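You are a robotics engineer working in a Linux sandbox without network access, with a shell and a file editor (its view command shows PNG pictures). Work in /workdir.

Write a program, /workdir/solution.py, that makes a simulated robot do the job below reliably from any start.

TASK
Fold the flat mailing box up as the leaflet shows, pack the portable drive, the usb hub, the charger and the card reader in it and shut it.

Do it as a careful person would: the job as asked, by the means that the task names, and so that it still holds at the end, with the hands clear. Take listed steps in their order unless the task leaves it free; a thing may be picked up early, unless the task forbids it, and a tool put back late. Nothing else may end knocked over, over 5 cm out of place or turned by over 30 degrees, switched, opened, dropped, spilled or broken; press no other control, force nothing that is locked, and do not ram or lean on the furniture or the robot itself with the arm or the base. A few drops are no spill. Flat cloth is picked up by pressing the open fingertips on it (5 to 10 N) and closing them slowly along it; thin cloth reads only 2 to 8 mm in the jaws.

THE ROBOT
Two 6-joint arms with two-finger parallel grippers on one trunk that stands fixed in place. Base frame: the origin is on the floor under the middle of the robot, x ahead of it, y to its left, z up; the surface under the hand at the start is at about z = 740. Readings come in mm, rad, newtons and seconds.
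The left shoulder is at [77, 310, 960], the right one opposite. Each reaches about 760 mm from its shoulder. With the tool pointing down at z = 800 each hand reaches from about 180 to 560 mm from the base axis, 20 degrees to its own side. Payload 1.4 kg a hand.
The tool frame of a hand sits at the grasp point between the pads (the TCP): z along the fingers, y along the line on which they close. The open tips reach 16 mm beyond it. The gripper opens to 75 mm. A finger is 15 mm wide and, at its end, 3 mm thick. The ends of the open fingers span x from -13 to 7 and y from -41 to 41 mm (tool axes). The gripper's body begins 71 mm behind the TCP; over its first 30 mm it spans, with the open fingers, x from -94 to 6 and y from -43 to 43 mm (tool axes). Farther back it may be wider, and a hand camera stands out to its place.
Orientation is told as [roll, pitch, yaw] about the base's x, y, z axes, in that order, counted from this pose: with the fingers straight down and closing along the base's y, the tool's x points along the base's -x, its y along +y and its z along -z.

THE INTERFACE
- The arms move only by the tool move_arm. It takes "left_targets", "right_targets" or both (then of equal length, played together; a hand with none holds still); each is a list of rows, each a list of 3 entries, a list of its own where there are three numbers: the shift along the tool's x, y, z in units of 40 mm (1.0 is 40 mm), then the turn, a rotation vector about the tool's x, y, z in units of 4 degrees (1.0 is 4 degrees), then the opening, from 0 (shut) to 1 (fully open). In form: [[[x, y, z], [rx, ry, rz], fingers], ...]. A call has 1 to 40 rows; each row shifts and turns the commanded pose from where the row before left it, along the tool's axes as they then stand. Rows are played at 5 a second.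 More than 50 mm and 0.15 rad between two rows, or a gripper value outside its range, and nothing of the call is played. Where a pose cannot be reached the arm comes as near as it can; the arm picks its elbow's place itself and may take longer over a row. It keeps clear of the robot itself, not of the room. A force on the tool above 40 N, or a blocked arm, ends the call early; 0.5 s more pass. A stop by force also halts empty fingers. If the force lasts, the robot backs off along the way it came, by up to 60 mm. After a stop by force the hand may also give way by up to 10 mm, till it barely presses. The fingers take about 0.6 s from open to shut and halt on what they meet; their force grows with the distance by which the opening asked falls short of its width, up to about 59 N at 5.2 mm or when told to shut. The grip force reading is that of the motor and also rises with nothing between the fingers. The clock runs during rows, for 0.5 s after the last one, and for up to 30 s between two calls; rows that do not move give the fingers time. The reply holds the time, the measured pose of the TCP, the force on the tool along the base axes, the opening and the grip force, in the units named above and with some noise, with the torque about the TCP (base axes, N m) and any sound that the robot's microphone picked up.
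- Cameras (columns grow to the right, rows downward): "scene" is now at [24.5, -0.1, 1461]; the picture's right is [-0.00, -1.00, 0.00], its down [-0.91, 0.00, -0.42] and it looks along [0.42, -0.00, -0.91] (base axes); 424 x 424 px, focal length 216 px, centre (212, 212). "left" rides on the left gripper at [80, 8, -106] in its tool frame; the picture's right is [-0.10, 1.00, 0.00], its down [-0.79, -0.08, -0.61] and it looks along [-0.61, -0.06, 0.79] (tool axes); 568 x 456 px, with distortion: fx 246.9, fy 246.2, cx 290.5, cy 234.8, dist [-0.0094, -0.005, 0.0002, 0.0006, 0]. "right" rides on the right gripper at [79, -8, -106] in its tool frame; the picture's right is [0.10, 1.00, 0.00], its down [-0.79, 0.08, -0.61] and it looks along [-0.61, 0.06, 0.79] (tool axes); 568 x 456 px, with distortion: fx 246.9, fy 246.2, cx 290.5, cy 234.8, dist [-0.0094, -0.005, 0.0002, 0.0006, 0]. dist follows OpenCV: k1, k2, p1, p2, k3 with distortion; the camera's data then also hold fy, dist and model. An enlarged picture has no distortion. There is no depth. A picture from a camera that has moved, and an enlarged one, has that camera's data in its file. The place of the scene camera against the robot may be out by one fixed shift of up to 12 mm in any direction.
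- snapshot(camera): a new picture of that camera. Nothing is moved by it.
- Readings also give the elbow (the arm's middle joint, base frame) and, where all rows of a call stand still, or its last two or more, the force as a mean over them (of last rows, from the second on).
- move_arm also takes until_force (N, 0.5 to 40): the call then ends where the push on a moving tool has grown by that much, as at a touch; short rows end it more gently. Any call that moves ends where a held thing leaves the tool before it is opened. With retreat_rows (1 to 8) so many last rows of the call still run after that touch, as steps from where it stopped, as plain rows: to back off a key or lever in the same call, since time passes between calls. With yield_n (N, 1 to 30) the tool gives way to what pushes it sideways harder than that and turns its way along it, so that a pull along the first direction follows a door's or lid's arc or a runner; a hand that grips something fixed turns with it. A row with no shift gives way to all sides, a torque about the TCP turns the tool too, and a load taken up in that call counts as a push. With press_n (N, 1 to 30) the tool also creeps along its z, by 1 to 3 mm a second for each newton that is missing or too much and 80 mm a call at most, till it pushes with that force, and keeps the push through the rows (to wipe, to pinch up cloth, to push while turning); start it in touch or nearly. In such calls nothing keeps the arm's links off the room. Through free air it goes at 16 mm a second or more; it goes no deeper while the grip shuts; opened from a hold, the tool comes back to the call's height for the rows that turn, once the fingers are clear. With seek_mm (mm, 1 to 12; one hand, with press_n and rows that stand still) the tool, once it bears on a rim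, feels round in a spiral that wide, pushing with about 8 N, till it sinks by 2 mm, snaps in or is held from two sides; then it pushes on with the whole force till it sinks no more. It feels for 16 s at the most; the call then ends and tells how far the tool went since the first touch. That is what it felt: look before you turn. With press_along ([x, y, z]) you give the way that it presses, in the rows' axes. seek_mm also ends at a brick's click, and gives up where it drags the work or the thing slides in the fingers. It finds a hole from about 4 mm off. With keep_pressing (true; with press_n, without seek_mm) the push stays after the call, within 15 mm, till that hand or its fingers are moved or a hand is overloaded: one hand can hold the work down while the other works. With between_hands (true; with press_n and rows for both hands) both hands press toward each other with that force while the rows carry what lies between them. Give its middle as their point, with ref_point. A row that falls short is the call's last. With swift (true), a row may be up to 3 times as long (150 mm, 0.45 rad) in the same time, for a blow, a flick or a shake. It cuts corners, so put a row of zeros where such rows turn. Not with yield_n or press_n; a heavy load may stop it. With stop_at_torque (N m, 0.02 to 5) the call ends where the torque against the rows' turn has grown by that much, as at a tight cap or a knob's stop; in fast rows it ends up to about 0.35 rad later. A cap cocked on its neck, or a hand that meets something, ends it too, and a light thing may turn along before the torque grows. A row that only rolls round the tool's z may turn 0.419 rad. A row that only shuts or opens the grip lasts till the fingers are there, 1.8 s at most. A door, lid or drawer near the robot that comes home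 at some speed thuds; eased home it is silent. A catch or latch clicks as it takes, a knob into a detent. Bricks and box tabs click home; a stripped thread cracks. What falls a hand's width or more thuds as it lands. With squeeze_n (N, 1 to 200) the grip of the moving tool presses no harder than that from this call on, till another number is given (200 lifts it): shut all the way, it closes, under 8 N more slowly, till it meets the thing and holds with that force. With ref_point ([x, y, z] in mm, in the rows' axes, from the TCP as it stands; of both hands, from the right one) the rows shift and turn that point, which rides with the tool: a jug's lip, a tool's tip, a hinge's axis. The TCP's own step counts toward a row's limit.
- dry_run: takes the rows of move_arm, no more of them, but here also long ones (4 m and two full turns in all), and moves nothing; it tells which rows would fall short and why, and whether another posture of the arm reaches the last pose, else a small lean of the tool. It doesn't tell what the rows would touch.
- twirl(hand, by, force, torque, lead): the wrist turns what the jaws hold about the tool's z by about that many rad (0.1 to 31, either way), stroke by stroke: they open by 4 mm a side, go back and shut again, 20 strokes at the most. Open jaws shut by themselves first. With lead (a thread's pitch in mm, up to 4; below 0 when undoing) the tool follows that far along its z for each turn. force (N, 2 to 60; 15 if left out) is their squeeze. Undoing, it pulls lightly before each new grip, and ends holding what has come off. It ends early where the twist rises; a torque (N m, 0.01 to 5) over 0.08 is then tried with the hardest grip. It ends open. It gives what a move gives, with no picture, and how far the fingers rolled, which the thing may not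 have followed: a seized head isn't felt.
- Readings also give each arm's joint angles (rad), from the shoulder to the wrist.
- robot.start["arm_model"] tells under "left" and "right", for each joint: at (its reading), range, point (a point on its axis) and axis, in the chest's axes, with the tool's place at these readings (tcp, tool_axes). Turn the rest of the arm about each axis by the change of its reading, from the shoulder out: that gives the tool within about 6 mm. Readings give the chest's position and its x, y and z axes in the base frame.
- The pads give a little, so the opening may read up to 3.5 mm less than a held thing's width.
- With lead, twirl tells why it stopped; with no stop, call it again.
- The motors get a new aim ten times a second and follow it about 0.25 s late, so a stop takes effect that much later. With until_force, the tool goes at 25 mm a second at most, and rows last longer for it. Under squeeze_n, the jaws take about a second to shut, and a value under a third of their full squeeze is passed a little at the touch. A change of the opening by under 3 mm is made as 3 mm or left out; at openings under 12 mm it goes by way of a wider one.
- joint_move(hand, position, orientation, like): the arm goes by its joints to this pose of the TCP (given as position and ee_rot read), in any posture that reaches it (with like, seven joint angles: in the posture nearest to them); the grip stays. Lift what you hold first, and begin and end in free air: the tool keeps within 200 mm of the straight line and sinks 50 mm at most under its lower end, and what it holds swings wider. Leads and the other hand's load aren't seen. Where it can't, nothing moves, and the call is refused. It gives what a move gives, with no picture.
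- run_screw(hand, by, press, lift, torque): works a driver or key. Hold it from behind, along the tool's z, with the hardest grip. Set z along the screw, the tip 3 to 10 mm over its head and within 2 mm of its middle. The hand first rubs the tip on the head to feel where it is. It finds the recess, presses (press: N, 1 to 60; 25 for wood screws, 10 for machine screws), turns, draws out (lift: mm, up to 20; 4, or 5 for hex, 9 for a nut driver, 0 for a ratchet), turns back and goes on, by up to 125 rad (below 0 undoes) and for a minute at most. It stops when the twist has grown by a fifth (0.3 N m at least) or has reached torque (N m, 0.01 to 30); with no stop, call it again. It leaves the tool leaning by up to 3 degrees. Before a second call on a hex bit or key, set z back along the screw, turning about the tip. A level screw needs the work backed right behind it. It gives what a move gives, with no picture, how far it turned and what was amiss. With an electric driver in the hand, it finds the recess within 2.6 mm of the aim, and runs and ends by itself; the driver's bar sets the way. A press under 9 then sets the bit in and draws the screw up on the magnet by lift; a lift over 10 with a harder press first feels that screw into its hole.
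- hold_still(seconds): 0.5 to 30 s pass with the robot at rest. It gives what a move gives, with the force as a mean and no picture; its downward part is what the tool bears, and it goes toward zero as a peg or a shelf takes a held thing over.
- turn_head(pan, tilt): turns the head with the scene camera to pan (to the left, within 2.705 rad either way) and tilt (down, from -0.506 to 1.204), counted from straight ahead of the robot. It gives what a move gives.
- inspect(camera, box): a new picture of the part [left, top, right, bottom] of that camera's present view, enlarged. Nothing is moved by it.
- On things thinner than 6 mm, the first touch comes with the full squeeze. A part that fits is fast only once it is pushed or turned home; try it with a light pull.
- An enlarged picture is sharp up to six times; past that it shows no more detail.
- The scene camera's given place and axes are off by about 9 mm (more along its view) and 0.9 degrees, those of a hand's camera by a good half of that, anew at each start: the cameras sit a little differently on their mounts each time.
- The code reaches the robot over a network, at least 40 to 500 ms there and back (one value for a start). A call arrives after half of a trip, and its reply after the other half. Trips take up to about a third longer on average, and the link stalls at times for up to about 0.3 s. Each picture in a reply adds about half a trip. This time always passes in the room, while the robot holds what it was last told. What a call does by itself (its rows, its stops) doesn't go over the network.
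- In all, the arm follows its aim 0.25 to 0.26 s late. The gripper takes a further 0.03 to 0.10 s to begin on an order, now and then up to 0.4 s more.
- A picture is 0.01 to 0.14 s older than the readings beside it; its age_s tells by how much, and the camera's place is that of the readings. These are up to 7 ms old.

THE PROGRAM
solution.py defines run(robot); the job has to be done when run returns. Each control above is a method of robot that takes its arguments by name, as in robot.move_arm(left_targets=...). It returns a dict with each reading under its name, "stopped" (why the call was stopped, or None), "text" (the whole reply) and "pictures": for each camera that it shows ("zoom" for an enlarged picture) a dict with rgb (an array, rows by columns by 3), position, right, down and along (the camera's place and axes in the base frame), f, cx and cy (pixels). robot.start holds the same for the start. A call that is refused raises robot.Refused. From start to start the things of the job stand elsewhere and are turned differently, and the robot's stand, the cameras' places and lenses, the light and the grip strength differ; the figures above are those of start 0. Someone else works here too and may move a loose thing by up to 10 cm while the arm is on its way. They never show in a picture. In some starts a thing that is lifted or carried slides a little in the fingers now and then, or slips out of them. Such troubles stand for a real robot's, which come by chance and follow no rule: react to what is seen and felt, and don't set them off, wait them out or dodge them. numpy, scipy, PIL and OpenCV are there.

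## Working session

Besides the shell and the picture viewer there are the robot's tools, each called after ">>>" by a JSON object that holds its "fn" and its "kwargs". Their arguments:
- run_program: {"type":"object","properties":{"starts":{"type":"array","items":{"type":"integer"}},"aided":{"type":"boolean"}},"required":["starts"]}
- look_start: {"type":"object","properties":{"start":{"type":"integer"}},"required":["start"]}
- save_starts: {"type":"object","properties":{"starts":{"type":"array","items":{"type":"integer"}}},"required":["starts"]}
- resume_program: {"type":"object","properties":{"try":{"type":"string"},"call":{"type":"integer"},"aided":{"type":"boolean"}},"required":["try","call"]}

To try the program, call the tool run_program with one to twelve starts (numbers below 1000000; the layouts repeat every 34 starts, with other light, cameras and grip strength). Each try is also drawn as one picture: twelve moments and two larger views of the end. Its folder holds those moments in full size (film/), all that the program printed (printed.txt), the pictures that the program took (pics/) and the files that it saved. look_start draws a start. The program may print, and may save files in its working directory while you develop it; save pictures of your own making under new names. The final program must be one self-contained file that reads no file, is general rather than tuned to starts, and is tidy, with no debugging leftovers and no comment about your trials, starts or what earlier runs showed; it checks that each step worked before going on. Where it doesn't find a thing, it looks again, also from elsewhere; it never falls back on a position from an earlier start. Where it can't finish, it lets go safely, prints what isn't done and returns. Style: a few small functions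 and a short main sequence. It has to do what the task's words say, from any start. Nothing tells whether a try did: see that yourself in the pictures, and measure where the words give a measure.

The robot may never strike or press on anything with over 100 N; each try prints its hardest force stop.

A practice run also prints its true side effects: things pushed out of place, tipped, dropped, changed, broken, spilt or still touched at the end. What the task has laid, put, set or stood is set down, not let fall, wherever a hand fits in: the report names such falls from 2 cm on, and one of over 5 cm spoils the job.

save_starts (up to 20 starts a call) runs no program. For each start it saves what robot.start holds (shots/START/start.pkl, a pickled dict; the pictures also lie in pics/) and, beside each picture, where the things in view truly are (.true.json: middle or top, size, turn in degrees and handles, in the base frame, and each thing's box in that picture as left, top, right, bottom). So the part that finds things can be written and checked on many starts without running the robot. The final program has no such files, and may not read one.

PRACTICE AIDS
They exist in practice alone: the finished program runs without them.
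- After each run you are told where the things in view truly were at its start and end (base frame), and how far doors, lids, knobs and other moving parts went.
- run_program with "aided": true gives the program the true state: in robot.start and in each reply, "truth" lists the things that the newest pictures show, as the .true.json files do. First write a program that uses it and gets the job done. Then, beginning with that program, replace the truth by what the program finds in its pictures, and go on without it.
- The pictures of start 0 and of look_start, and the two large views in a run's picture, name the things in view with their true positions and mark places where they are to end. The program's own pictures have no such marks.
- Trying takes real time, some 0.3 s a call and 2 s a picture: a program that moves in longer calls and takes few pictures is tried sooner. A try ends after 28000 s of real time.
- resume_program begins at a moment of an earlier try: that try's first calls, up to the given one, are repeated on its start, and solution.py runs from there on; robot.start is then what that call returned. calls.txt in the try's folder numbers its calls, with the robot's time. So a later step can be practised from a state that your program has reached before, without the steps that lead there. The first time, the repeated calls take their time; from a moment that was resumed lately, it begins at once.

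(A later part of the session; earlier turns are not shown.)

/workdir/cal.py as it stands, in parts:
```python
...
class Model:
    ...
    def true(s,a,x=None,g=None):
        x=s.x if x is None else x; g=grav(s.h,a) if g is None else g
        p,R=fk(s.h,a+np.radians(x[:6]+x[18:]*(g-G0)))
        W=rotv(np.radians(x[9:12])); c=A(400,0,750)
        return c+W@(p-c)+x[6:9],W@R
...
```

```bash
cd /workdir && cat ex.py && cat steps.py && cat solution.py
```

```text
from cal import *
BAND=np.radians([0.25,0.7,0.5,0.35,0.35,0.3])
TIP=A(0,0,16)
KJ=A(80,80,80,10,10,10)*1000
Z3=np.zeros(3)
class W:
    """aim of a hand: fingertip place p, axes R, opening g, force F on the work, point of the tool that p means"""
    def __init__(s,p,R,g,F=Z3,at=TIP): s.p=A(*p); s.R=R; s.g=g; s.F=A(*F); s.at=A(*at)
    def but(s,**k):
        d=dict(s.__dict__); d.update(k)
        if 'at' in k and 'p' not in k: d['p']=s.p+d['R']@(A(*k['at'])-s.at)
        return W(**d)
def between(a,b,step,turn,dF=2.5):
    a=a.but(at=b.at); w=logr(a.R.T@b.R)
    n=max(1,int(np.ceil(max(np.linalg.norm(b.p-a.p)/step,np.degrees(np.linalg.norm(w))/turn,np.linalg.norm(b.F-a.F)/dF)-1e-6)))
    return [W(a.p+(b.p-a.p)*k/n,a.R@rotv(w*k/n),b.g,a.F+(b.F-a.F)*k/n,b.at) for k in range(1,n+1)]
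class Rig(Bot):
    def __init__(s,robot,cal):
        super().__init__(robot); D=pickle.load(open(cal,'rb'))
        s.box=D['box'].copy(); s.M={h:D[h] for h in SIGN}; s.fric={h:np.zeros(6) for h in SIGN}
        s.aim={h:W(*s.tip(h,TIP),s.cmd[h][2]) for h in SIGN}; s.last={h:ik(h,*s.pose(h))[0] for h in SIGN}
        s.T={}; s.mlog=[]
    def frame(s): return A(s.box[0],s.box[1],TABLE),Rz(s.box[2])
    def tip(s,h,at=None):
        at=s.aim[h].at if at is None else at
        p,R=s.M[h].true(ik(h,*s.pose(h))[0]); o,B=s.frame()
        return B.T@(p+R@at-o),B.T@R
    def solve(s,h,w):
        o,B=s.frame(); a,m=s.M[h].command(o+B@(w.p-w.R@w.at),B@w.R)
        p,R,pts,ax=fk(h,a,True); d=np.cross(ax,p+R@w.at-pts)@(B@w.F)/KJ
        if min(m,(a+d-LO).min(),(HI-a-d).min())<0.02: raise RuntimeError(f'{h} cannot reach {w.p} {np.degrees(a)} {np.degrees(d)}')
        return a,d
    def path(s,h,*pts,step=30,turn=6,dF=2.5):
        w=[s.aim[h]]
        for q in pts:
            q=q if isinstance(q,W) else w[-1].but(**q) if isinstance(q,dict) else w[-1].but(p=q)
            w+=between(w[-1],q,step,turn,dF)
        return w[1:]
    def run(s,ways,comp=1,**kw):
        out={}
        for h,way in ways.items():
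            o=[]
            for w in way:
                a,d=s.solve(h,w)
                s.fric[h]=np.clip(s.fric[h]+4*(a-s.last[h]),-BAND,BAND); s.last[h]=a
                o.append((*fk(h,a+d+comp*s.fric[h]),w.g))
            out[h]=o; s.aim[h]=way[-1]
        r=s.play(out,**kw)
        for h in ways: s.mlog.append((h,ik(h,*s.cmd[h][:2])[0],ik(h,*s.pose(h))[0],r[h+'_wrist_force'],r[h+'_wrist_torque']))
        if r['stopped']:
            for h in ways: s.aim[h]=s.aim[h].but(p=s.tip(h)[0],R=s.tip(h)[1],F=Z3); s.last[h]=ik(h,*s.pose(h))[0]; s.fric[h]=np.zeros(6)
        return r
    def move(s,h,*pts,step=30,turn=6,dF=2.5,**kw): return s.run({h:s.path(h,*pts,step=step,turn=turn,dF=dF)},**kw)
    def jmove(s,**tg):
        ways={}
        for h,w in tg.items():
            a,_=s.solve(h,w)
            ways[h]=jway(s,h,a,w.g); s.aim[h]=w; s.last[h]=a; s.fric[h]=np.zeros(6)
        return s.play(ways)
    def park(s,*hs):
        s.play({h:jway(s,h,park_joints(h)) for h in hs})
        for h in hs: s.aim[h]=W(*s.tip(h,TIP),s.cmd[h][2]); s.last[h]=park_joints(h); s.fric[h]=np.zeros(6)
    def ang(s):
        T={t['name'].replace('flat mailing box ',''):t for t in s.r.get('truth',[])}; s.T=T
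        sh=lambda n:''.join(w[0] for w in n.split()).upper()
        o=' '.join(f"{sh(n)}={t['now']:.0f}" for n,t in sorted(T.items()) if 'now' in t and abs(t['now'])>0.6)
        t=T.get('flat mailing box')
        return o+(f" | {t['centre'][0]:.0f},{t['centre'][1]:.0f},{t['centre'][2]:.0f} y{t['yaw']+90:.0f} t{t['tilt']}" if t else '')
    def say(s,h,tag=''):
        p,R=s.tip(h); o,B=s.frame(); snd=[f'{k}:{v}' for k,v in s.r.items() if 'sound' in k or 'hear' in k]
        print(tag,h[0],p,'lag',s.aim[h].p-p,'F',(B.T@s.r[h+'_wrist_force']).round().astype(int),s.ang(),*snd)
    def top(s,tag=None,c=(20,0,20),r=62):
        if not hasattr(s,'scam'): s.scam=s.snap('scene')
        o,B=s.frame(); q=proj(s.scam,*campose(s.scam),o+B@A(*c))
        return s.snap('scene',tag,[int(q[0]-r),int(q[1]-r),int(q[0]+r),int(q[1]+r)])
    def save(s): pickle.dump((s.log,s.mlog),open('log.pkl','wb'))
def ori(yaw=0,pitch=0,roll=0): return Rz(yaw)@Ry(pitch)@Rx(roll)@R0
def sync(b):
    """practice only: follow the true box"""
    b.ang(); t=b.T.get('flat mailing box')
    if t is None: return
    now=A(t['centre'][0],t['centre'][1],t['yaw']+90)
    if not hasattr(b,'t0'): b.t0=now; b.box0=b.box.copy(); return
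    setbox(b,b.box0+now-b.t0)
def resume(b,**aims):
    for h,F in aims.items():
        w=b.aim[h].but(g=0,F=F); b.aim[h]=w
def setbox(b,new):
    o,B=b.frame(); b.box=A(*new); o2,B2=b.frame()
    for h in SIGN:
        w=b.aim[h]; b.aim[h]=w.but(p=B2.T@(o+B@w.p-o2),R=B2.T@B@w.R,F=B2.T@B@w.F)
def cs(t): return np.cos(np.radians(t)),np.sin(np.radians(t))
from ex import *
UP=A(0,0,1)
def hold(b,h,u=0,v=55,F=22,pitch=-10):
    sg=SIGN[h]; w=W((u,sg*v,70),ori(0,pitch,-15*sg),0)
    b.move(h,b.aim[h].but(F=Z3)); p=b.aim[h].p
    b.move(h,A(p[0],p[1],max(p[2],70)),w,A(u,sg*v,12)); b.move(h,A(u,sg*v,3),dict(F=(0,0,-F)),step=10,dF=4)
def unhold(b,h,to=None):
    p=b.aim[h].p
    b.move(h,dict(F=Z3),A(p[0],p[1],70),*([to] if to is not None else []),dF=5)
def both(b,h,pts,opts,**kw):
    o=OTHER[h]; w=b.path(h,*pts,**kw); a0=b.aim[o]; a1=a0.but(**opts); n=len(w)
    return b.run({h:w,o:[a1.but(F=a0.F+(a1.F-a0.F)*(k+1)/n) for k in range(n)]})
def lift_side(b,h,u=0,F=13,lean=-2):
    sg=SIGN[h]; d=A(0,-sg,0); e=A(u,146.7*sg,0); R=ori(0,0,-lean*sg); at=(0,-2*sg,16); F0=b.aim[OTHER[h]].F
    b.move(h,W(e-8*d+70*UP,R,0,at=at),e-8*d+10*UP); b.move(h,dict(p=e-7*d,F=-4*UP),e,step=8); z=b.tip(h)[0][2]
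    both(b,h,[dict(p=e+z*UP,F=F*d-3*UP)],dict(F=F0-0.5*F*d),dF=2); b.say(h,f'edge z{z:.1f}')
    def arc(t,f,ft=0):
        c,s=cs(t); return dict(p=A(u,sg*(101.6+45*c),z+45*s),F=f*(c*d-s*UP)+ft*(s*d+c*UP))
    b.move(h,arc(0,F),arc(10,F,3),arc(20,F,5),arc(30,F,5),arc(40,F,5),arc(52,F-1,5),step=1.5,dF=1); b.say(h,'52')
    both(b,h,[arc(35,3,1),dict(p=e-8*d+20*UP,F=Z3)],dict(F=F0),step=8,dF=3); b.say(h,'rel')
    return z
def set_side(b,h,z,u=0,F=16):
    sg=SIGN[h]; d=A(0,-sg,0); e=A(u,146.7*sg,0)
    def st(t,f,r=36,fr=0):
        c,s=cs(t); return dict(p=A(u,sg*(101.6+r*c+2*s),1.3+r*s-3*c),F=f*A(0,-sg*s,c)+fr*(c*d-s*UP))
    b.move(h,dict(p=e-6*d+(z+2)*UP,R=ori(0,0,-30*sg)),dict(p=e+2*d+(z+2)*UP,F=3*d),step=6); b.say(h,'under')
    b.move(h,st(20,4,41,4),st(30,4,40,4),st(45,5,38,2),st(60,5),dict(st(70,4),R=ori(0,0,-20*sg)),step=5); b.say(h,'70')
    b.move(h,*[st(t,4) for t in range(80,131,10)],st(140,8),st(152,F),step=8); b.say(h,'over')
    b.move(h,st(130,2),st(110,0),A(u,sg*110,60),step=12,dF=4); b.say(h,'rel')
def can(b,h,w,m=0.06):
    try: a,d=b.solve(h,w)
    except RuntimeError: return False
    return min((a-LO).min(),(HI-a).min())>m
def fold_ear(b,h,end,top=130,side=79):
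    sg=SIGN[h]; c,s=cs(side); a=A(0,sg*c,s); d=A(end,0,0); ax=np.cross(d,A(0,-sg*s,c)); P=A(end*68.2,sg*101.6,1.3)
    R=Rx(-sg*(90-side))@ori(0,0 if end<0 else -18,0); r=44 if end<0 else 36
    def st(t,g,f=0):
        Q=rotv(ax*np.radians(t)); return W(P+20*a+Q@d*r,Q@R,g/75,f*Q@np.cross(ax,d))
    w=st(-8,32); b.move(h,w.but(p=w.p+42*UP),w); b.move(h,st(-8,6)); b.say(h,'fork')
    ts=[t for t in range(0,top+1,5) if can(b,h,st(t,6))]
    b.move(h,*[st(t,6,min(1.5,t/20)) for t in ts if t<=45],turn=7); b.say(h,'45')
    b.move(h,*[st(t,6,1.5) for t in ts if t>45],turn=7); b.say(h,f'ear{ts[-1]}')
    w=st(ts[-1]*0.6,6); b.move(h,*[st(t,6) for t in np.linspace(ts[-1],ts[-1]*0.6,4)],w.but(g=0.4),w.but(g=0.4,p=w.p+45*UP),turn=8); b.say(h,'rel')
def lift_end(b,h,end,r,v,F=9,top=40,pitch=0):
    sg=SIGN[h]; d=A(0,-sg,0); F0=b.aim[OTHER[h]].F
    def arc(t,f,ft=0,out=0):
        c,s=cs(t); return dict(p=A(end*(71.6+r*c),sg*(v+out),z+r*s),F=f*d+ft*A(-end*s,0,c))
    z=0; e=arc(0,0)['p']
    b.move(h,W(e-8*d+70*UP,ori(0,pitch,0),0,at=(-7 if pitch<-5 else 0,-2*sg,16)),e-8*d+10*UP); b.move(h,dict(p=e-7*d,F=-4*UP),e,step=8); z=b.tip(h)[0][2]
    both(b,h,[dict(p=e+z*UP,F=F*d-3*UP)],dict(F=F0-0.4*F*d),dF=2); b.say(h,f'edge z{z:.1f}')
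    for t0,t1,st in ((0,10,1.5),(10,20,2),(20,top,3)):
        b.move(h,arc(t0,F,min(3,t0/4)),arc(t1,F,3),step=st,dF=1); b.say(h,t1)
    both(b,h,[arc(top*0.6,2),arc(top*0.5,0,0,15)],dict(F=F0),step=10,dF=3); b.say(h,'rel')
def raise_end(b,h,end,r,v,top=100,pitch=0,ft=3.5):
    sg=SIGN[h]; d=A(0,-sg,0)
    def arc(t,f,ft=0,out=0):
        c,s=cs(t); return dict(p=A(end*(71.6+r*c),sg*(v+out),1+r*s),F=f*d+ft*A(-end*s,0,c))
    w=W(**arc(12,0,0,14),R=ori(0,pitch,-38*sg),g=0,at=(-7 if end>0 else -16,-5*sg,4) if end<0 else (6.5,-5*sg,4))
    b.move(h,w,arc(12,0),step=10); b.say(h,'under')
    for ts in ((20,30),(40,50,60),(70,80),range(90,top+1,10)):
        b.move(h,*[arc(t,3,ft) for t in ts],step=8); b.say(h,ts[-1])
    b.move(h,arc(top-20,2),arc(top-35,0),arc(top-35,0,0,25),step=15); b.say(h,'rel')
import sys; sys.path.insert(0,'/workdir')
from steps import *
def run(robot):
    b=Rig(robot,'/workdir/cal0.pkl')
    try: go(b)
    finally: b.save()
def go(b):
    b.robot.turn_head(pan=0,tilt=1.0)
    b.jmove(left=W((0,160,70),ori(0,0,-15),0),right=W((0,-158,70),ori(0,0,0),0))
    b.top(); b.move('left',A(0,160,69)); sync(b)
    hold(b,'left'); set_side(b,'right',lift_side(b,'right'))
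    unhold(b,'left',A(0,150,70)); hold(b,'right',v=60); sync(b)
    set_side(b,'left',lift_side(b,'left')); b.top(); print('EARS')
    fold_ear(b,'left',-1); fold_ear(b,'left',1); b.top()
    b.move('left',W((0,130,70),ori(0,-10,-15),0),turn=8)
    unhold(b,'right',A(0,-150,70)); hold(b,'left',v=60,F=15); sync(b)
    fold_ear(b,'right',1); fold_ear(b,'right',-1); b.top()
    b.move('right',W((-100,-130,80),ori(),0),turn=8)
    unhold(b,'left'); hold(b,'left',u=-35,v=30); sync(b); print('FRONT')
    lift_end(b,'right',-1,78,97); b.top()
    raise_end(b,'right',-1,72,97); b.top()
```

```bash
cd /workdir && cat vis.py cal.py && cat runs/007_start0/solution.py; cat last.sh fake.py
```

```text
from lib import *
from scipy.optimize import least_squares
from scipy.ndimage import map_coordinates
HALF=[(289,0),(289,82),(251,91.5),(251,98),(245,98),(231,134.5),(165,134.5),(152,127),(139,118),(129.5,109.5),(124,102),(123,98),(122,105),(122,135),(104,145),(69,145),(69,146.7),(-69,146.7),(-69,145),(-108,145),(-127.5,134),(-127.5,103.5),(-118,102.5),(-118,98.5),(-165,96),(-165,0)]
def samples(poly,step=4,minlen=9,skip=()):
    P=[];N=[];I=[]
    for i,(a,b) in enumerate(zip(poly[:-1],poly[1:])):
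        a=A(*a);b=A(*b);L=np.linalg.norm(b-a)
        if L<minlen or i in skip: continue
        t=(b-a)/L
        for s in np.linspace(2.5,L-2.5,max(2,int(L/step))):
            P.append(a+t*s);N.append([t[1],-t[0]]);I.append(i)
    return np.array(P),np.array(N),np.array(I)
def blank_edges():
    P,N,I=samples(HALF)
    m=A(1,-1)
    P=np.r_[P,P*m];N=np.r_[N,N*m];I=np.r_[I,I]
    for sg in (1,-1):
        pass
    return np.c_[P,np.zeros(len(P))],np.c_[N,np.zeros(len(P))],I
def campose(pic):
    R=np.array([pic['right'],pic['down'],pic['along']],float).T
    U,_,Vt=np.linalg.svd(R); return np.array(pic['position'],float),U@Vt
def proj(pic,c,R,X):
    d=(X-c)@R; z=np.maximum(d[...,2],1); x=d[...,0]/z; y=d[...,1]/z
    if 'dist' in pic:
        k1,k2,p1,p2,k3=pic['dist']; r2=np.minimum(x*x+y*y,4); s=1+k1*r2+k2*r2*r2+k3*r2**3
        x,y=x*s+2*p1*x*y+p2*(r2+2*x*x), y*s+p1*(r2+2*y*y)+2*p2*x*y
    return np.stack([pic['cx']+pic['f']*x-0.5,pic['cy']+pic.get('fy',pic['f'])*y-0.5],-1)
def chroma(pic):
    if 'ch' not in pic:
        im=cv2.GaussianBlur(pic['rgb'].astype(np.float32),(0,0),0.8)+1
        pic['ch']=np.log(im[...,0]/im[...,1]); pic['lum']=im.mean(2)
    return pic['ch'],pic['lum']
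def look(img,q): return map_coordinates(img,[q[...,1],q[...,0]],order=1,mode='constant',cval=np.nan)
def find_edges(pic,q,n,rng,w=3):
    ch,lum=chroma(pic)
    t=np.arange(-rng-w-1,rng+w+1.01,0.5)
    tang=n[:,::-1]*[1,-1]
    pts=q[:,None]+n[:,None]*t[:,None]
    C=np.mean([look(ch,pts+tang[:,None]*k) for k in(-1.5,0,1.5)],0); L=look(lum,pts)
    k=int(2*w); ker=np.r_[-np.ones(k),0,np.ones(k)]/k
    from scipy.ndimage import convolve1d,minimum_filter1d,maximum_filter1d
    G=convolve1d(np.nan_to_num(C),ker,axis=1)
    L=np.nan_to_num(L)
    ok=minimum_filter1d(L,2*k+3,axis=1)>0.6*maximum_filter1d(L,2*k+3,axis=1)
    ok&=minimum_filter1d(L,2*k+3,axis=1)>45
    G=np.where(ok&(np.abs(t)<=rng)&(G<0.2),G,0)
    j=np.argmax(G*(1-0.3*(t/rng)**2),1); r=np.arange(len(q)); g=G[r,j]
    j=np.clip(j,1,len(t)-2); a,b,c=G[r,j-1],G[r,j],G[r,j+1]
    sub=np.clip(0.5*(a-c)/np.minimum(a-2*b+c,-1e-9),-1,1)*((a>0)&(c>0))
    return t[j]+sub*0.5,g
def pnp(pic,c,R,X,N,sched=(30,20,10,5,3)):
    c0,Ra=c.copy(),R.copy(); x=np.zeros(6)
    cam=lambda x:(c0+x[:3],rotv(x[3:]/200)@Ra)
    for rng in sched:
        q=proj(pic,*cam(x),X); t=proj(pic,*cam(x),X+np.cross([0,0,1],N))-q
        n=t[:,::-1]*[1,-1]; n/=np.linalg.norm(n,axis=1)[:,None]+1e-9
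        n*=np.sign(((proj(pic,*cam(x),X+N)-q)*n).sum(1))[:,None]
        d,g=find_edges(pic,q,n,rng); ok=g>0.055
        tgt=q+n*d[:,None]
        f=lambda x:np.r_[((proj(pic,*cam(x),X[ok])-tgt[ok])*n[ok]).sum(1),x/30]
        s=least_squares(f,x,loss='cauchy',f_scale=max(0.7,rng/5)); x=s.x
    res=f(x)[:-6]
    return cam(x),ok,res,tgt,n

def mount_of(pic,p,R):
    c,Rc=campose(pic); return R.T@(c-p),R.T@Rc
def find_tip(pic,mount,y):
    """pixel of the end of the finger whose middle is at tool y"""
    guess=proj(pic,*mount,A(6,y,16)); root=proj(pic,*mount,A(6,y+np.sign(y)*2.2,-8))
    d=(guess-root)/np.linalg.norm(guess-root); e=A(-d[1],d[0])
    s,t=np.meshgrid(np.arange(-45,28,0.25),np.arange(-30,30,0.25),indexing='ij')
    img=look(cv2.GaussianBlur(pic['rgb'][...,0].astype(np.float32),(0,0),0.5),guess+s[...,None]*d+t[...,None]*e)
    dark,light=np.percentile(img[:40],15),np.median(img[-100:])
    if light<1.7*dark: return None
    n,lab=cv2.connectedComponents((img<(dark+light)/2).astype(np.uint8))
    k=np.bincount(lab[0],minlength=n)[1:]
    if not len(k) or k.max()==0: return None
    m=lab==k.argmax()+1
    w=m.sum(1); top=np.nonzero(w>=8)[0].max()
    if top>len(w)-8 or top<40 or w[top-20]>50 or w[top-39]>70: return None
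    rows=slice(top-14,top-4)
    return guess+d*s[top,0]+e*t[rows][m[rows]].mean()
from vis import *
TABLE=740.; THICK=2.6
SIGN={'left':1,'right':-1}; OTHER={'left':'right','right':'left'}
def grav(h,a):
    p,R,pts,axes=fk(h,a,True)
    ms=[(1.4,(pts[1]+pts[2])/2,1),(1.0,(pts[2]+pts[3])/2,2),(0.45,(pts[3]+pts[4])/2,3),(0.4,pts[4]+R[:,2]*10,4),(0.75,p+R@A(-30,0,-95),5)]
    t=np.zeros(6)
    for m,c,j in ms:
        t[:j+1]+=(axes[:j+1]*np.cross(c-pts[:j+1],[0,0,-9.81*m])).sum(1)/1000
    return t
G0=A(0,10,5,0,0,0)
SIG=np.r_[[2,2,2,6,6,6],[30,30,30],[1,1,1],[5,5,6],[.8,.8,.8],[0.01,.15,.3,1,1,1]]
class Model:
    def __init__(s,h): s.h=h; s.x=np.zeros(24); s.mount0=None
    def true(s,a,x=None,g=None):
        x=s.x if x is None else x; g=grav(s.h,a) if g is None else g
        p,R=fk(s.h,a+np.radians(x[:6]+x[18:]*(g-G0)))
        W=rotv(np.radians(x[9:12])); c=A(400,0,750)
        return c+W@(p-c)+x[6:9],W@R
    def command(s,p,R):
        x=s.x; W=rotv(np.radians(x[9:12])); c=A(400,0,750)
        at,m=ik(s.h,c+W.T@(p-c-x[6:9]),W.T@R)
        a=at-np.radians(x[:6]+x[18:]*(grav(s.h,at)-G0))
        return a,(min((a-LO).min(),(HI-a).min(),a[2]-0.45) if m>-0.2 else m)
    def mount(s,x=None):
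        x=s.x if x is None else x
        return s.mount0[0]+x[12:15],rotv(np.radians(x[15:18]))@s.mount0[1]
    def camera(s,a,x=None,g=None):
        p,R=s.true(a,x,g); c,Q=s.mount(x); return p+R@c,R@Q
    def fit(s,views,tips):
        def f(x):
            r=[x/SIG]
            for v in views:
                r.append(((proj(v['pic'],*s.camera(v['a'],x,v['g']),v['X'])-v['q'])*v['n']).sum(1)*np.sqrt(10/len(v['X']))/0.7)
            if tips:
                r.append((proj(views[0]['pic'],*s.mount(x),A([6,-38.6,16],[6,38.6,16]))-np.median(tips,0)).ravel()/0.15)
            return np.concatenate(r)
        s.x=least_squares(f,s.x,x_scale=SIG,max_nfev=12).x
        return f(s.x)
def outline(box):
    P,N,_=blank_edges(); Rb=Rz(box[2]); return P@Rb.T+A(box[0],box[1],TABLE+THICK),N@Rb.T
def find_blank(pic):
    ch,lum=chroma(pic); cell=4
    x,y=np.meshgrid(np.arange(0,950,cell),np.arange(-550,550,cell),indexing='ij')
    q=proj(pic,*campose(pic),np.stack([x,y,0*x+TABLE],-1))
    C=look(ch,q); near=(x>250)&(x<700)&(abs(y)<330)
    table=np.nanpercentile(C[near],30)
    C=np.nan_to_num(np.clip((C-table)/0.1,0,1),nan=0).astype(np.float32)
    poly=np.r_[HALF,A(*HALF)[::-1]*[1,-1]]; best=(-1e9,)
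    for yaw in range(-60,61,2):
        m=np.zeros((171,171),np.uint8); cv2.fillPoly(m,[np.int32(np.round((poly@Rz(yaw)[:2,:2].T)[:,::-1]/cell+85))],1)
        ring=cv2.dilate(m,np.ones((11,11)))-m; inner=m-cv2.erode(m,np.ones((11,11)))
        S=cv2.filter2D(C,-1,np.float32(0.5*m/m.sum()+0.5*inner/inner.sum()-ring/ring.sum()),borderType=cv2.BORDER_CONSTANT)
        i=np.unravel_index(S.argmax(),S.shape); best=max(best,(S[i],x[i],y[i],yaw))
    return best[0],A(*best[1:])
def coarse(pic,c,R,X,N):
    """turn the camera so that the outline lies on the card's edges"""
    ch,lum=chroma(pic); ch=cv2.GaussianBlur(ch,(0,0),2); ch=np.where(cv2.erode(lum,np.ones((5,5)))>50,ch,np.nan); best=(-1,R)
    for roll in range(-9,10,3):
      for a in np.arange(-13,13.1,1.3):
        Qs=[R@rotv(np.radians([a,b,roll])) for b in np.arange(-13,13.1,1.3)]
        d=np.array([look(ch,proj(pic,c,Q,(X-9*N)[::3]))-look(ch,proj(pic,c,Q,(X+9*N)[::3])) for Q in Qs])
        sc=np.nansum(np.where(d<0.2,np.clip(d,-0.05,0.1),0),1)
        if sc.max()>best[0]: best=(sc.max(),Qs[sc.argmax()])
    return best[1]
def jway(b,h,a1,g=None,rate=0.075):
    a0,_=ik(h,*b.cmd[h][:2]); g=b.cmd[h][2] if g is None else g
    n=int(np.abs(a1-a0).max()/rate)+1
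    while True:
        w=[(*fk(h,a0+(a1-a0)*k/n),g) for k in range(0,n+1)]
        if all(np.linalg.norm(u[0]-v[0])<45 and np.linalg.norm(logr(u[1].T@v[1]))<0.14 for u,v in zip(w,w[1:])): return w[1:]
        n+=1
def park_joints(h): return ik(h,A(250,SIGN[h]*390,985),Rz(SIGN[h]*20)@R0)[0]
def view(b,M,h,box,first):
    pic=b.snap(h,tag='cal'); a=ik(h,*b.pose(h))[0]
    if M.mount0 is None: M.mount0=mount_of(pic,*b.pose(h))
    X,N=outline(box); c,R=M.camera(a)
    if first: R=coarse(pic,c,R,X,N)
    cam,ok,res,tgt,n=pnp(pic,c,R,X,N,(20,12,6,3))
    idx=np.nonzero(ok)[0][abs(res)<1.2]
    tips=[find_tip(pic,M.mount0,y) for y in (-39,39)]
    return dict(pic=pic,a=a,g=grav(h,a),X=X[idx],q=tgt[idx],n=n[idx],cam=cam,good=len(idx)>90 and len(idx)>0.8*ok.sum(),tips=None if tips[0] is None or tips[1] is None else np.array(tips))
def locate(b):
    b.play({h:jway(b,h,park_joints(h),1) for h in SIGN})
    b.robot.turn_head(pan=0,tilt=1.0)
    pic=b.snap('scene',tag='start'); sc,box=find_blank(pic)
    X,N=outline(box); q=proj(pic,*campose(pic),X); lo,hi=q.min(0),q.max(0); r=(hi-lo).max()/2+10; m=(lo+hi)/2
    z=b.snap('scene',tag='blank',box=[int(m[0]-r),int(m[1]-r),int(m[0]+r),int(m[1]+r)])
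    c0,Q0=campose(z)
    (c,Q),ok,res,tgt,n=pnp(z,c0,Q0,X,N,(10,6,3))
    f=lambda x:((proj(z,c0,Q0,outline(x)[0][ok])-tgt[ok])*n[ok]).sum(1)
    box=least_squares(f,box,loss='cauchy').x
    (c,Q),ok,res,tgt,n=pnp(z,c0,Q0,*outline(box),(6,3))
    print('blank',round(sc,2),box,ok.sum(),np.median(abs(res)).round(2),c-c0,np.degrees(logr(Q@Q0.T)))
    return box,(c-c0,Q@Q0.T)
import sys; sys.path.insert(0,'/workdir')
from cal import *
def run(robot):
    b=Bot(robot)
    box,sc=locate(b)
    rng=np.random.default_rng(2); out={'box':box}
    for h in ('right','left'):
        M=Model(h); V=[]; sg=SIGN[h]; poses=[]
        X,N=outline(box)
        while len(poses)<22:
            k=len(poses)
            p=A(box[0],box[1],0)+Rz(box[2])@A(rng.uniform(-60,120),rng.uniform(-110,110),rng.uniform(820,880))
            R=Rz(rng.uniform(-110,110)-sg*30)@Ry(rng.uniform(-25,30))@Rx(rng.uniform(-30,30))@R0
            a,m=ik(h,p,R); c=p+R@A(80,0,-106)
            if m<0.2 or c[0]<220 or p[0]<290: continue
            d=(X-c)@R@Ry(-37); vis=(d[:,2]>0)&(abs(d[:,1]/d[:,2])<1.0)&(d[:,0]/d[:,2]>-0.25)&(d[:,0]/d[:,2]<0.85)
            if vis.sum()<(230 if k==0 else 170): continue
            poses.append(a)
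        poses=poses[:1]+sorted(poses[1:],key=lambda a:a[5])
        for k in (3,10,17):
            for s in (1,-1): poses+=[('via',poses[k]+s*0.05),poses[k]]
        for k,a in enumerate(poses):
            if isinstance(a,tuple): b.play({h:jway(b,h,a[1])}); continue
            w=jway(b,h,a); b.play({h:w+w[-1:]*2})
            v=view(b,M,h,box,len(V)<2); v['k']=k; v['acmd']=a
            if v['good']:
                V.append(v)
                if len(V)<5: M.fit(V,[v['tips'] for v in V if v['tips'] is not None])
            else: print('bad',k,len(v['X']))
        b.play({h:jway(b,h,park_joints(h))})
        out[h]=(V,M.mount0)
    pickle.dump(out,open('cal.pkl','wb'))
#!/bin/bash
# last.sh [cols size] : montage of the newest run's pictures
d=$(ls -d runs/* | tail -1); python3 mont.py tmp/a.png ${1:-4} ${2:-400} $(ls $d/pics/*.png | grep -v /000_ | tail -n ${3:-16}); echo $d; head -n ${4:-0} $d/printed.txt
"""offline stand-in for the robot: checks that every aim of solution.py can be reached"""
import sys,pickle,runpy,numpy as np
from lib import *
class Fake:
    class Refused(Exception): pass
    def __init__(s):
        s.start=pickle.load(open('shots/0/start.pkl','rb')); s.r=dict(s.start); s.P={h:list(readpose(s.r,h)) for h in ('left','right')}; s.t=0
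    def move_arm(s,**k):
        r=dict(s.r); r['text']=''; r['stopped']=None
        for h in s.P:
            for d,w,g in k.get(h+'_targets',[]):
                p,R=s.P[h]; assert np.linalg.norm(d)*40<=50 and np.radians(np.linalg.norm(w)*4)<=0.15,(d,w)
                s.P[h]=[p+R@A(*d)*40,R@rotv(np.radians(A(*w)*4))]; r[h+'_opening']=75*g
            r[h+'_position']=s.P[h][0]; r[h+'_ee_rot']=Rot.from_matrix(s.P[h][1]@R0).as_euler('xyz')
        s.t+=0.8+0.2*max(len(v) for n,v in k.items() if n.endswith('targets')); s.r=r; return r
    def __getattr__(s,n): return lambda **k:dict(s.r,pictures=dict(s.start['pictures'],zoom=s.start['pictures']['scene']))
import ex; ex.Rig.say=lambda *a:0; ex.Rig.save=lambda *a:0
import steps; 
tip=ex.Rig.tip
ex.Rig.tip=lambda s,h,at=None:(s.aim[h].p,s.aim[h].R) if at is None else tip(s,h,at)
f=Fake(); runpy.run_path('solution.py')['run'](f); print('ok',f.t)
```

View /workdir/start0/pics/000_scene.png

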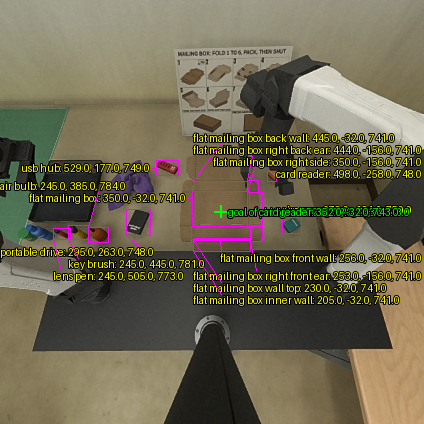

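```bash
cd /workdir && cat runs/021_start0/printed.txt | cut -c1-220; cat runs/021_start0/calls.txt | cut -c1-100 | tail -50; ls runs/021_start0 runs/021_start0/film
```

```text
edge z1.1 r [  -2.5 -141.1    1.6] lag [ 2.5 -5.6 -0.6] F [  0 -12   4]  | 350,-32,741 y0 t0
52 r [  -2.1 -131.4   29.5] lag [2.1 2.1 7.1] F [  0 -12   3] RS=38 | 350,-32,741 y0 t0
rel r [  -2.  -155.1   16.9] lag [2.  0.4 3.1] F [1 0 1] RS=14 | 350,-32,741 y0 t0
under r [  -1.7 -140.6    5. ] lag [ 1.7 -4.1 -1.9] F [ 0 -3  2] RS=14 | 350,-32,741 y0 t0
70 r [  -0.5 -111.5   37.9] lag [ 0.5 -4.3 -3.8] F [ 0 -4  2] RS=74 | 350,-32,741 y0 t0
over r [ -0.7 -71.4  23. ] lag [ 0.7  0.7 -2.2] F [-1 -7 15] RBE=-21 RFE=-21 RS=145 | 350,-32,741 y0 t0
rel r [   0.7 -110.6   60.1] lag [-0.7  0.6 -0.1] F [0 0 0] RBE=-9 RFE=-9 RS=76 | 350,-32,741 y0 t0
edge z-0.2 l [ -1.8 141.4  -0.1] lag [ 1.8  5.3 -0.1] F [-1 13  4] RBE=-9 RFE=-9 RS=76 | 350,-32,741 y0 t0
52 l [ -1.2 133.4  25.2] lag [ 1.2 -4.1 10.1] F [ 0 13  2] LS=34 RBE=-9 RFE=-9 RS=76 | 350,-32,741 y0 t0
rel l [  0.  154.3  19.1] lag [-0.   0.4  0.9] F [ 0 -1  0] LS=12 RBE=-9 RFE=-9 RS=76 | 350,-32,741 y0 t0
under l [  0.4 141.9   4.2] lag [-0.4  2.8 -2.4] F [-1  4  2] LS=12 RBE=-9 RFE=-9 RS=76 | 350,-32,741 y0 t0
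70 l [  0.3 111.5  39.3] lag [-0.3  4.3 -5.2] F [-2  5  0] LS=74 RBE=-9 RFE=-9 RS=76 | 350,-32,741 y0 t0
over l [ 0.7 67.6 23.9] lag [-0.7  3.2 -3.1] F [-3  9 16] LBE=-25 LFE=-25 LS=146 RBE=-9 RFE=-9 RS=76 | 350,-32,741 y0 t0
rel l [ -1.7 111.3  59. ] lag [ 1.7 -1.3  1. ] F [ 1  0 -1] LBE=-12 LFE=-12 LS=77 RBE=-9 RFE=-9 RS=76 | 350,-32,741 y0 t0
EARS
fork l [-114.6  112.2   17.3] lag [ 2.8 -0.8  2.5] F [-1  0 -1] LFE=-10 LS=76 RBE=-9 RFE=-9 RS=76 | 350,-32,741 y0 t0
45 l [-99.4  73.6  24.1] lag [0.1 1.2 2.8] F [0 1 0] LBE=-12 LFE=43 LS=77 RBE=-9 RFE=-9 RS=76 | 350,-32,741 y0 t0
ear80 l [-74.7  61.7  26.3] lag [-1.1  1.1  2.9] F [ 1 -2  1] LBE=-12 LFE=78 LS=77 RBE=-9 RFE=-9 RS=76 | 350,-32,741 y0 t0
rel l [-96.2  73.6  75.5] lag [-1.4 -0.3 -3.3] F [ 0 -1 -1] LFE=38 LS=77 RBE=-9 RFE=-9 RS=76 | 350,-32,741 y0 t0
fork l [102.2 111.3  19.4] lag [ 1.6 -1.   0.6] F [-1  0  0] LBE=-10 LS=77 RBE=-9 RFE=-9 RS=76 | 350,-32,741 y0 t0
45 l [88.5 81.  23.4] lag [ 5.2 -0.5  2.4] F [ 3 -1 -2] LBE=45 LS=79 RBE=-9 RFE=-9 RS=76 | 350,-32,741 y0 t0
ear130 l [43.5 82.6 26.6] lag [ 1.5 -4.3 -0.4] F [1 0 0] LBE=134 LFE=38 LS=74 RBE=-9 RFE=-9 RS=76 | 350,-32,741 y0 t0
rel l [76.1 72.1 75.9] lag [-0.4 -1.3 -3.2] F [-1  0 -1] LBE=68 LS=72 RBE=-9 RFE=-9 RS=76 | 350,-32,741 y0 t0
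fork r [ 103.2 -110.    17.5] lag [ 0.6 -0.3  2.5] F [0 0 1] LBE=68 LFE=38 LS=72 RBE=-9 RS=76 | 350,-32,741 y0 t0
45 r [ 90.6 -78.1  23.3] lag [ 3.  -2.4  2.5] F [0 0 0] LBE=68 LFE=38 LS=72 RBE=46 RS=79 | 351,-32,741 y0 t0
ear130 r [ 43.  -82.3  25.3] lag [2.1 3.9 0.9] F [0 0 0] LBE=68 LFE=38 LS=72 RBE=130 RFE=-9 RS=71 | 350,-32,741 y0 t0
rel r [ 76.1 -71.6  71.5] lag [-0.4  0.7  1.1] F [ 0  0 -1] LBE=68 LFE=38 LS=72 RBE=66 RS=72 | 351,-32,741 y0 t0
fork r [-115.1 -112.9   17.6] lag [3.3 1.5 2.2] F [ 0 -1  1] LBE=68 LFE=38 LS=72 RBE=66 RFE=-7 RS=73 | 351,-32,741 y0 t0
45 r [-100.6  -72.6   23.5] lag [ 1.3 -2.3  3.4] F [1 0 0] LBE=68 LFE=38 LS=72 RBE=66 RFE=43 RS=76 | 351,-32,741 y0 t0
ear80 r [-74.6 -60.9  26.1] lag [-1.3 -2.   3.1] F [-1 -1  0] LBE=68 LFE=38 LS=72 RBE=66 RFE=79 RS=76 | 351,-32,741 y0 t0
rel r [-96.3 -72.5  72. ] lag [-1.3 -0.8  0.1] F [-1  0 -1] LBE=68 LFE=38 LS=72 RBE=66 RFE=38 RS=76 | 351,-32,741 y0 t0
FRONT
TEXT ["right hand out of reach, approached as far as the arm can: row 2 (row 2: the arm would meet the robot's body; short by 5.0 mm and 0.0 rad)"]
edge z1.7 r [-148.9  -94.     3.4] lag [-0.7 -3.  -1.7] F [ 0 -7 -3] LBE=68 LFE=38 LS=72 RBE=66 RFE=39 RS=77 | 351,-33,741 y0 t0
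10 r [-146.4  -93.2   20. ] lag [-2.  -3.8 -4.8] F [ 0 -7 -4] FW=13 IW=1 LBE=68 LFE=38 LS=72 RBE=66 RFE=38 RS=76 WT=2 | 351,-33,741 y0 t0
20 r [-113.2  -46.1   48.6] lag [-31.7 -50.9 -20.2] F [0 1 0] LBE=68 LFE=38 LS=72 RBE=66 RFE=38 RS=73 | 351,-33,741 y0 t0
40 r [-98.7 -46.3  72.4] lag [-32.6 -50.7 -20.5] F [0 1 0] LBE=68 LFE=38 LS=72 RBE=66 RFE=38 RS=73 | 351,-33,741 y0 t0
rel r [-148.2 -121.4   31.1] lag [ 3.3  9.4 -2.7] F [1 0 0] LBE=68 LFE=38 LS=72 RBE=66 RFE=38 RS=73 | 351,-33,741 y0 t0
TEXT ["right hand out of reach, approached as far as the arm can: row 4 (row 4: the arm would meet the robot's body; short by 3.0 mm and 0.035 rad)"]
under r [-139.4 -120.7   28.3] lag [ -2.6  23.7 -12.4] F [0 1 1] LBE=68 LFE=38 LS=72 RBE=66 RFE=38 RS=73 | 351,-33,741 y0 t0
30 r [-111.2  -97.1   59.6] lag [-22.8   0.1 -22.6] F [ 0  1 -1] LBE=68 LFE=38 LS=72 RBE=66 RFE=38 RS=73 | 351,-33,741 y0 t0
60 r [-78.5 -87.2  88.2] lag [-29.1  -9.8 -24.8] F [-1  0  0] LBE=68 LFE=38 LS=72 RBE=66 RFE=38 RS=73 | 351,-33,741 y0 t0
80 r [-56.1 -89.1  91.8] lag [-28.   -7.9 -19.9] F [ 0  0 -1] LBE=68 LFE=38 LS=72 RBE=66 RFE=38 RS=73 | 351,-33,741 y0 t0
100 r [-32.4 -92.4  88.3] lag [-26.7  -4.6 -16.4] F [-2  0  0] LBE=68 LFE=38 LS=72 RBE=66 RFE=38 RS=73 | 351,-33,741 y0 t0
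rel r [ -96.1 -128.    86.6] lag [ -5.9   6.  -20.4] F [ 0  0 -1] LBE=68 LFE=38 LS=72 RBE=66 RFE=38 RS=73 | 351,-33,741 y0 t0
29 68.3 s move_arm
30 70.8 s move_arm
31 71.0 s inspect
32 73.0 s move_arm
33 74.1 s move_arm
34 77.0 s move_arm
35 79.2 s move_arm
36 82.1 s move_arm
37 84.9 s move_arm
38 86.0 s move_arm
39 89.0 s move_arm
40 93.2 s move_arm
41 96.7 s move_arm
42 96.9 s inspect
43 99.7 s move_arm
44 102.7 s move_arm
45 103.6 s move_arm
46 105.5 s move_arm
47 107.2 s move_arm
48 109.1 s move_arm
49 110.2 s move_arm
50 113.2 s move_arm
51 117.3 s move_arm
52 120.8 s move_arm
53 124.3 s move_arm
54 125.7 s move_arm
55 128.6 s move_arm
56 130.7 s move_arm
57 133.6 s move_arm
58 133.8 s inspect
59 136.0 s move_arm
60 137.9 s move_arm
61 138.9 s move_arm
62 140.6 s move_arm
63 142.7 s move_arm
64 144.2 s move_arm
65 145.3 s move_arm
66 147.2 s move_arm
67 150.5 s move_arm
68 152.8 s move_arm
69 155.8 s move_arm
70 157.5 s move_arm
71 157.7 s inspect
72 159.3 s move_arm
73 160.8 s move_arm
74 162.8 s move_arm
75 164.3 s move_arm
76 165.8 s move_arm
77 167.7 s move_arm
78 167.9 s inspect
runs/021_start0:
calls.txt
film
film.png
log.pkl
pics
printed.txt
solution.py

runs/021_start0/film:
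00_0s.png
01_11s.png
02_31s.png
03_48s.png
04_65s.png
05_77s.png
06_89s.png
07_103s.png
08_117s.png
09_143s.png
10_159s.png
11_168s.png
```

View /workdir/runs/021_start0/film.png

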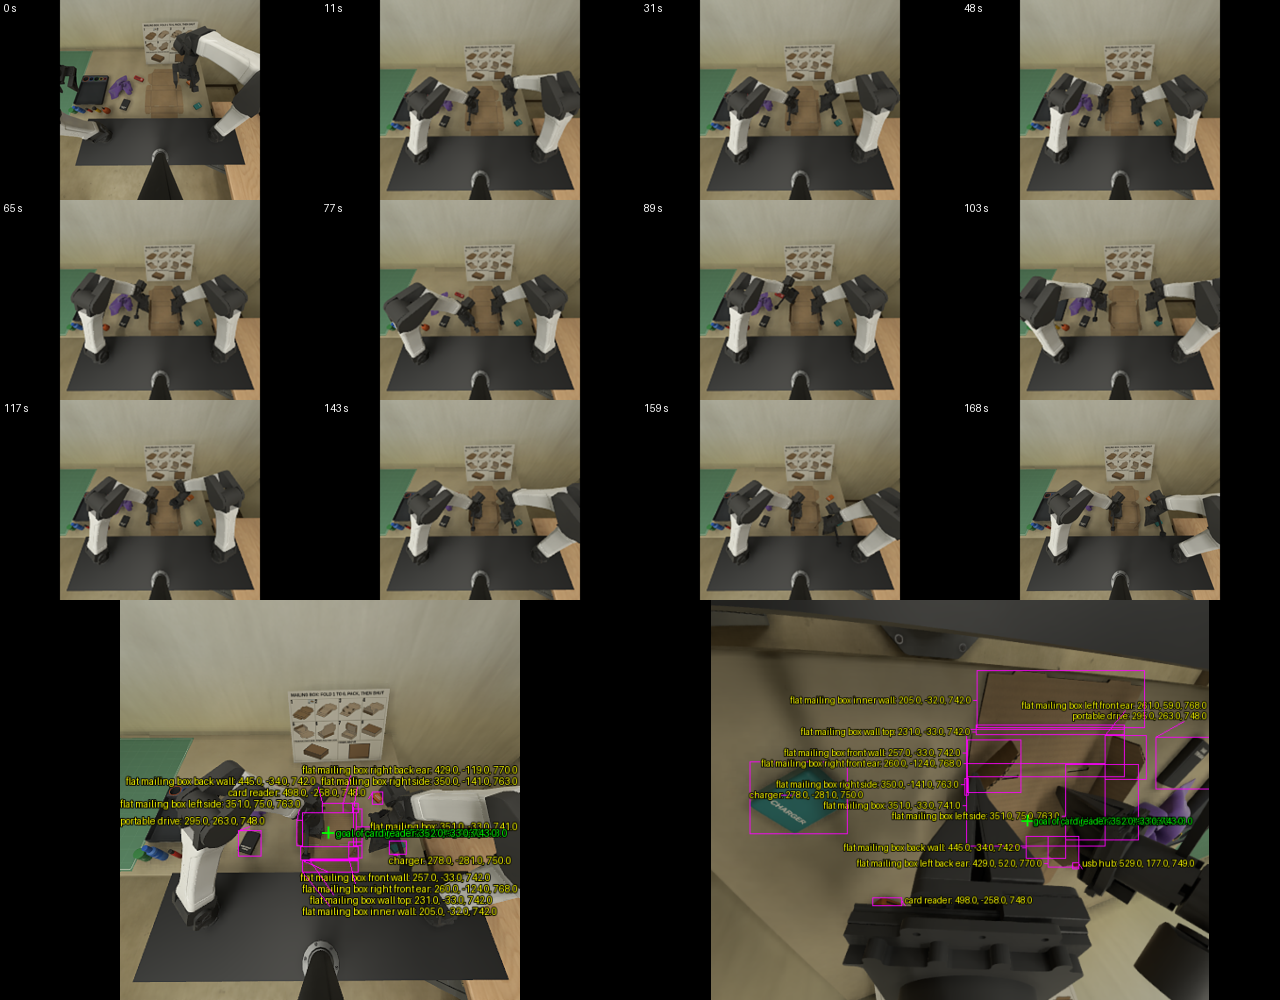

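```bash
cd /workdir && python3 - <<'E'
import json,glob,numpy as np
for s in range(20):
    T=json.load(open(glob.glob(f'shots/{s}/pics/*scene.true.json')[0]))
    T=T if isinstance(T,list) else T.get('things',T)
    d={t['name']:t for t in T}
    b=d.get('flat mailing box')
    o=f"{s:2d} box {b['centre'][0]:.0f},{b['centre'][1]:.0f} y{b['yaw']+90:.0f} | "
    for n in ('portable drive','usb hub','charger','card reader'):
        if n in d: o+=f"{n.split()[-1]} {d[n]['centre'][0]:.0f},{d[n]['centre'][1]:.0f} y{d[n]['yaw']:.0f}; "
    print(o)
E
cat shots/0/pics/000_scene.true.json | head -c 2500
```

```text
 0 box 350,-32 y0 | drive 295,263 y-107; hub 529,177 y-27; charger 278,-281 y28; reader 498,-258 y-143; 
 1 box 379,31 y-3 | drive 301,248 y171; hub 391,274 y-171; charger 383,-193 y-93; reader 550,-190 y34; 
 2 box 443,-112 y8 | drive 369,210 y43; hub 612,113 y172; charger 606,-281 y-168; reader 329,-325 y160; 
 3 box 348,3 y24 | drive 285,271 y-176; hub 583,273 y-127; charger 342,-235 y131; reader 574,-212 y97; 
 4 box 389,-38 y-12 | drive 432,165 y45; hub 597,131 y141; charger 307,-280 y111; reader 395,-334 y-144; 
 5 box 388,-51 y-8 | drive 416,201 y-176; hub 665,155 y-63; charger 440,-249 y108; reader 304,-256 y10; 
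 6 box 384,-73 y14 | drive 390,150 y-113; hub 615,173 y-95; charger 485,-332 y-81; reader 593,-279 y-33; 
 7 box 451,-150 y5 | drive 338,90 y36; hub 635,104 y156; charger 346,-340 y169; reader 501,-372 y-123; 
 8 box 381,-24 y7 | drive 389,167 y90; hub 576,190 y101; charger 422,-274 y136; reader 549,-229 y-3; 
 9 box 419,22 y-30 | drive 367,247 y-98; hub 573,193 y-77; charger 293,-268 y-20; reader 467,-271 y-17; 
10 box 342,-123 y27 | drive 321,105 y22; hub 197,65 y-1; charger 240,-370 y-116; reader 490,-347 y153; 
11 box 454,2 y-26 | drive 349,231 y13; hub 572,215 y73; charger 327,-245 y-93; reader 476,-279 y-88; 
12 box 356,-35 y25 | drive 334,253 y165; hub 273,155 y-81; charger 300,-246 y71; reader 609,-214 y-174; 
13 box 476,-56 y-23 | drive 370,134 y114; hub 629,132 y-132; charger 471,-308 y-42; reader 605,-327 y110; 
14 box 426,-61 y-14 | drive 348,201 y-127; hub 674,106 y-175; charger 433,-282 y-6; reader 714,-245 y114; 
15 box 317,21 y-13 | drive 298,230 y75; hub 450,219 y99; charger 370,-261 y59; reader 460,-225 y5; 
16 box 451,-26 y26 | drive 436,188 y-2; hub 301,152 y114; charger 313,-242 y-119; reader 446,-269 y57; 
17 box 449,10 y4 | drive 434,242 y-88; hub 649,206 y96; charger 385,-172 y3; reader 557,-185 y-113; 
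18 box 451,35 y20 | drive 352,307 y-76; hub 566,262 y-69; charger 339,-225 y-158; reader 517,-178 y165; 
19 box 327,-24 y0 | drive 318,226 y-85; hub 558,197 y109; charger 281,-231 y-24; reader 452,-226 y157; 
{"time_s": 0.0, "things": [{"name": "flat mailing box", "centre": [350.0, -32.0, 741.0], "size": [203.0, 143.0, 3.0], "yaw": -90.0, "tilt": 0, "foot_top_z": [740.0, 743.0], "box": [192, 191, 249, 226]}, {"name": "portable drive", "centre": [295.0, 263.0, 748.0], "size": [54.0, 84.0, 17.0], "yaw": -107.0, "tilt": 0, "foot_top_z": [740.0, 757.0], "box": [126, 209, 150, 235]}, {"name": "flat mailing box inside", "top": [352.0, -32.0, 743.0], "size": [176.0, 106.0], "yaw": -90.0}, {"name": "usb hub", "centre": [529.0, 177.0, 749.0], "size": [32.0, 86.0, 18.0], "yaw": -27.0, "tilt": 0, "foot_top_z": [740.0, 758.0], "box": [156, 160, 178, 175]}, {"name": "charger", "centre": [278.0, -281.0, 750.0], "size": [40.0, 52.0, 20.0], "yaw": 28.0, "tilt": 0, "foot_top_z": [740.0, 760.0], "box": [282, 217, 301, 233]}, {"name": "card reader", "centre": [498.0, -258.0, 748.0], "size": [40.0, 66.0, 16.0], "yaw": -143.0, "tilt": 0, "foot_top_z": [740.0, 756.0], "box": [267, 171, 276, 181]}, {"name": "key brush", "centre": [245.0, 445.0, 781.0], "size": [24.0, 24.0, 83.0], "yaw": -90.0, "tilt": 0, "foot_top_z": [740.0, 823.0], "box": [68, 225, 88, 239]}, {"name": "lens pen", "centre": [245.0, 505.0, 773.0], "size": [16.0, 16.0, 66.0], "yaw": -90.0, "tilt": 0, "foot_top_z": [740.0, 806.0], "box": [53, 228, 70, 239]}, {"name": "flat mailing box right side", "centre": [350.0, -156.0, 741.0], "moves": "turns", "axis": [-1.0, 0.0, 0.0], "pivot": [350.0, -133.0, 741.0], "now": 0.0, "shut_open": [90.0, 0.0], "box": [247, 192, 262, 226]}, {"name": "flat mailing box right front ear", "centre": [253.0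, -156.0, 741.0], "handles": [[231.0, -151.0, 741.0]], "moves": "turns", "axis": [0.0, 1.0, 0.0], "pivot": [282.0, -156.0, 741.0], "now": -0.0, "shut_open": [90.0, 0.0], "box": [250, 225, 262, 241]}, {"name": "air bulb", "centre": [245.0, 385.0, 784.0], "size": [42.0, 42.0, 88.0], "yaw": -90.0, "tilt": 0, "foot_top_z": [740.0, 828.0], "box": [88, 227, 108, 242]}, {"name": "flat mailing box front wall", "centre": [256.0, -32.0, 741.0], "moves": "turns", "axis": [0.0, 1.0, 0.0], "pivot": [279.0, -32.0, 741.0], "now": -0.0, "shut_open": [90.0, 0.0], "box": [191, 226, 251, 239]}, {"name": "flat mailing box wall top", "centre": [230.0, -32.0, 741.0], "moves": "turns", "axis": [0.0, 1.0, 0.0], "pivot": [234.0, -32.0, 741.0], "now": -0.0, "shut_open": [90.0, 0.0], "box": [193, 238, 250, 240]}, {"name": "flat mailing box inner wall", "centre": [205.0, -32.0, 741.0], "handles": [[191.0, -32.0, 741.0
```

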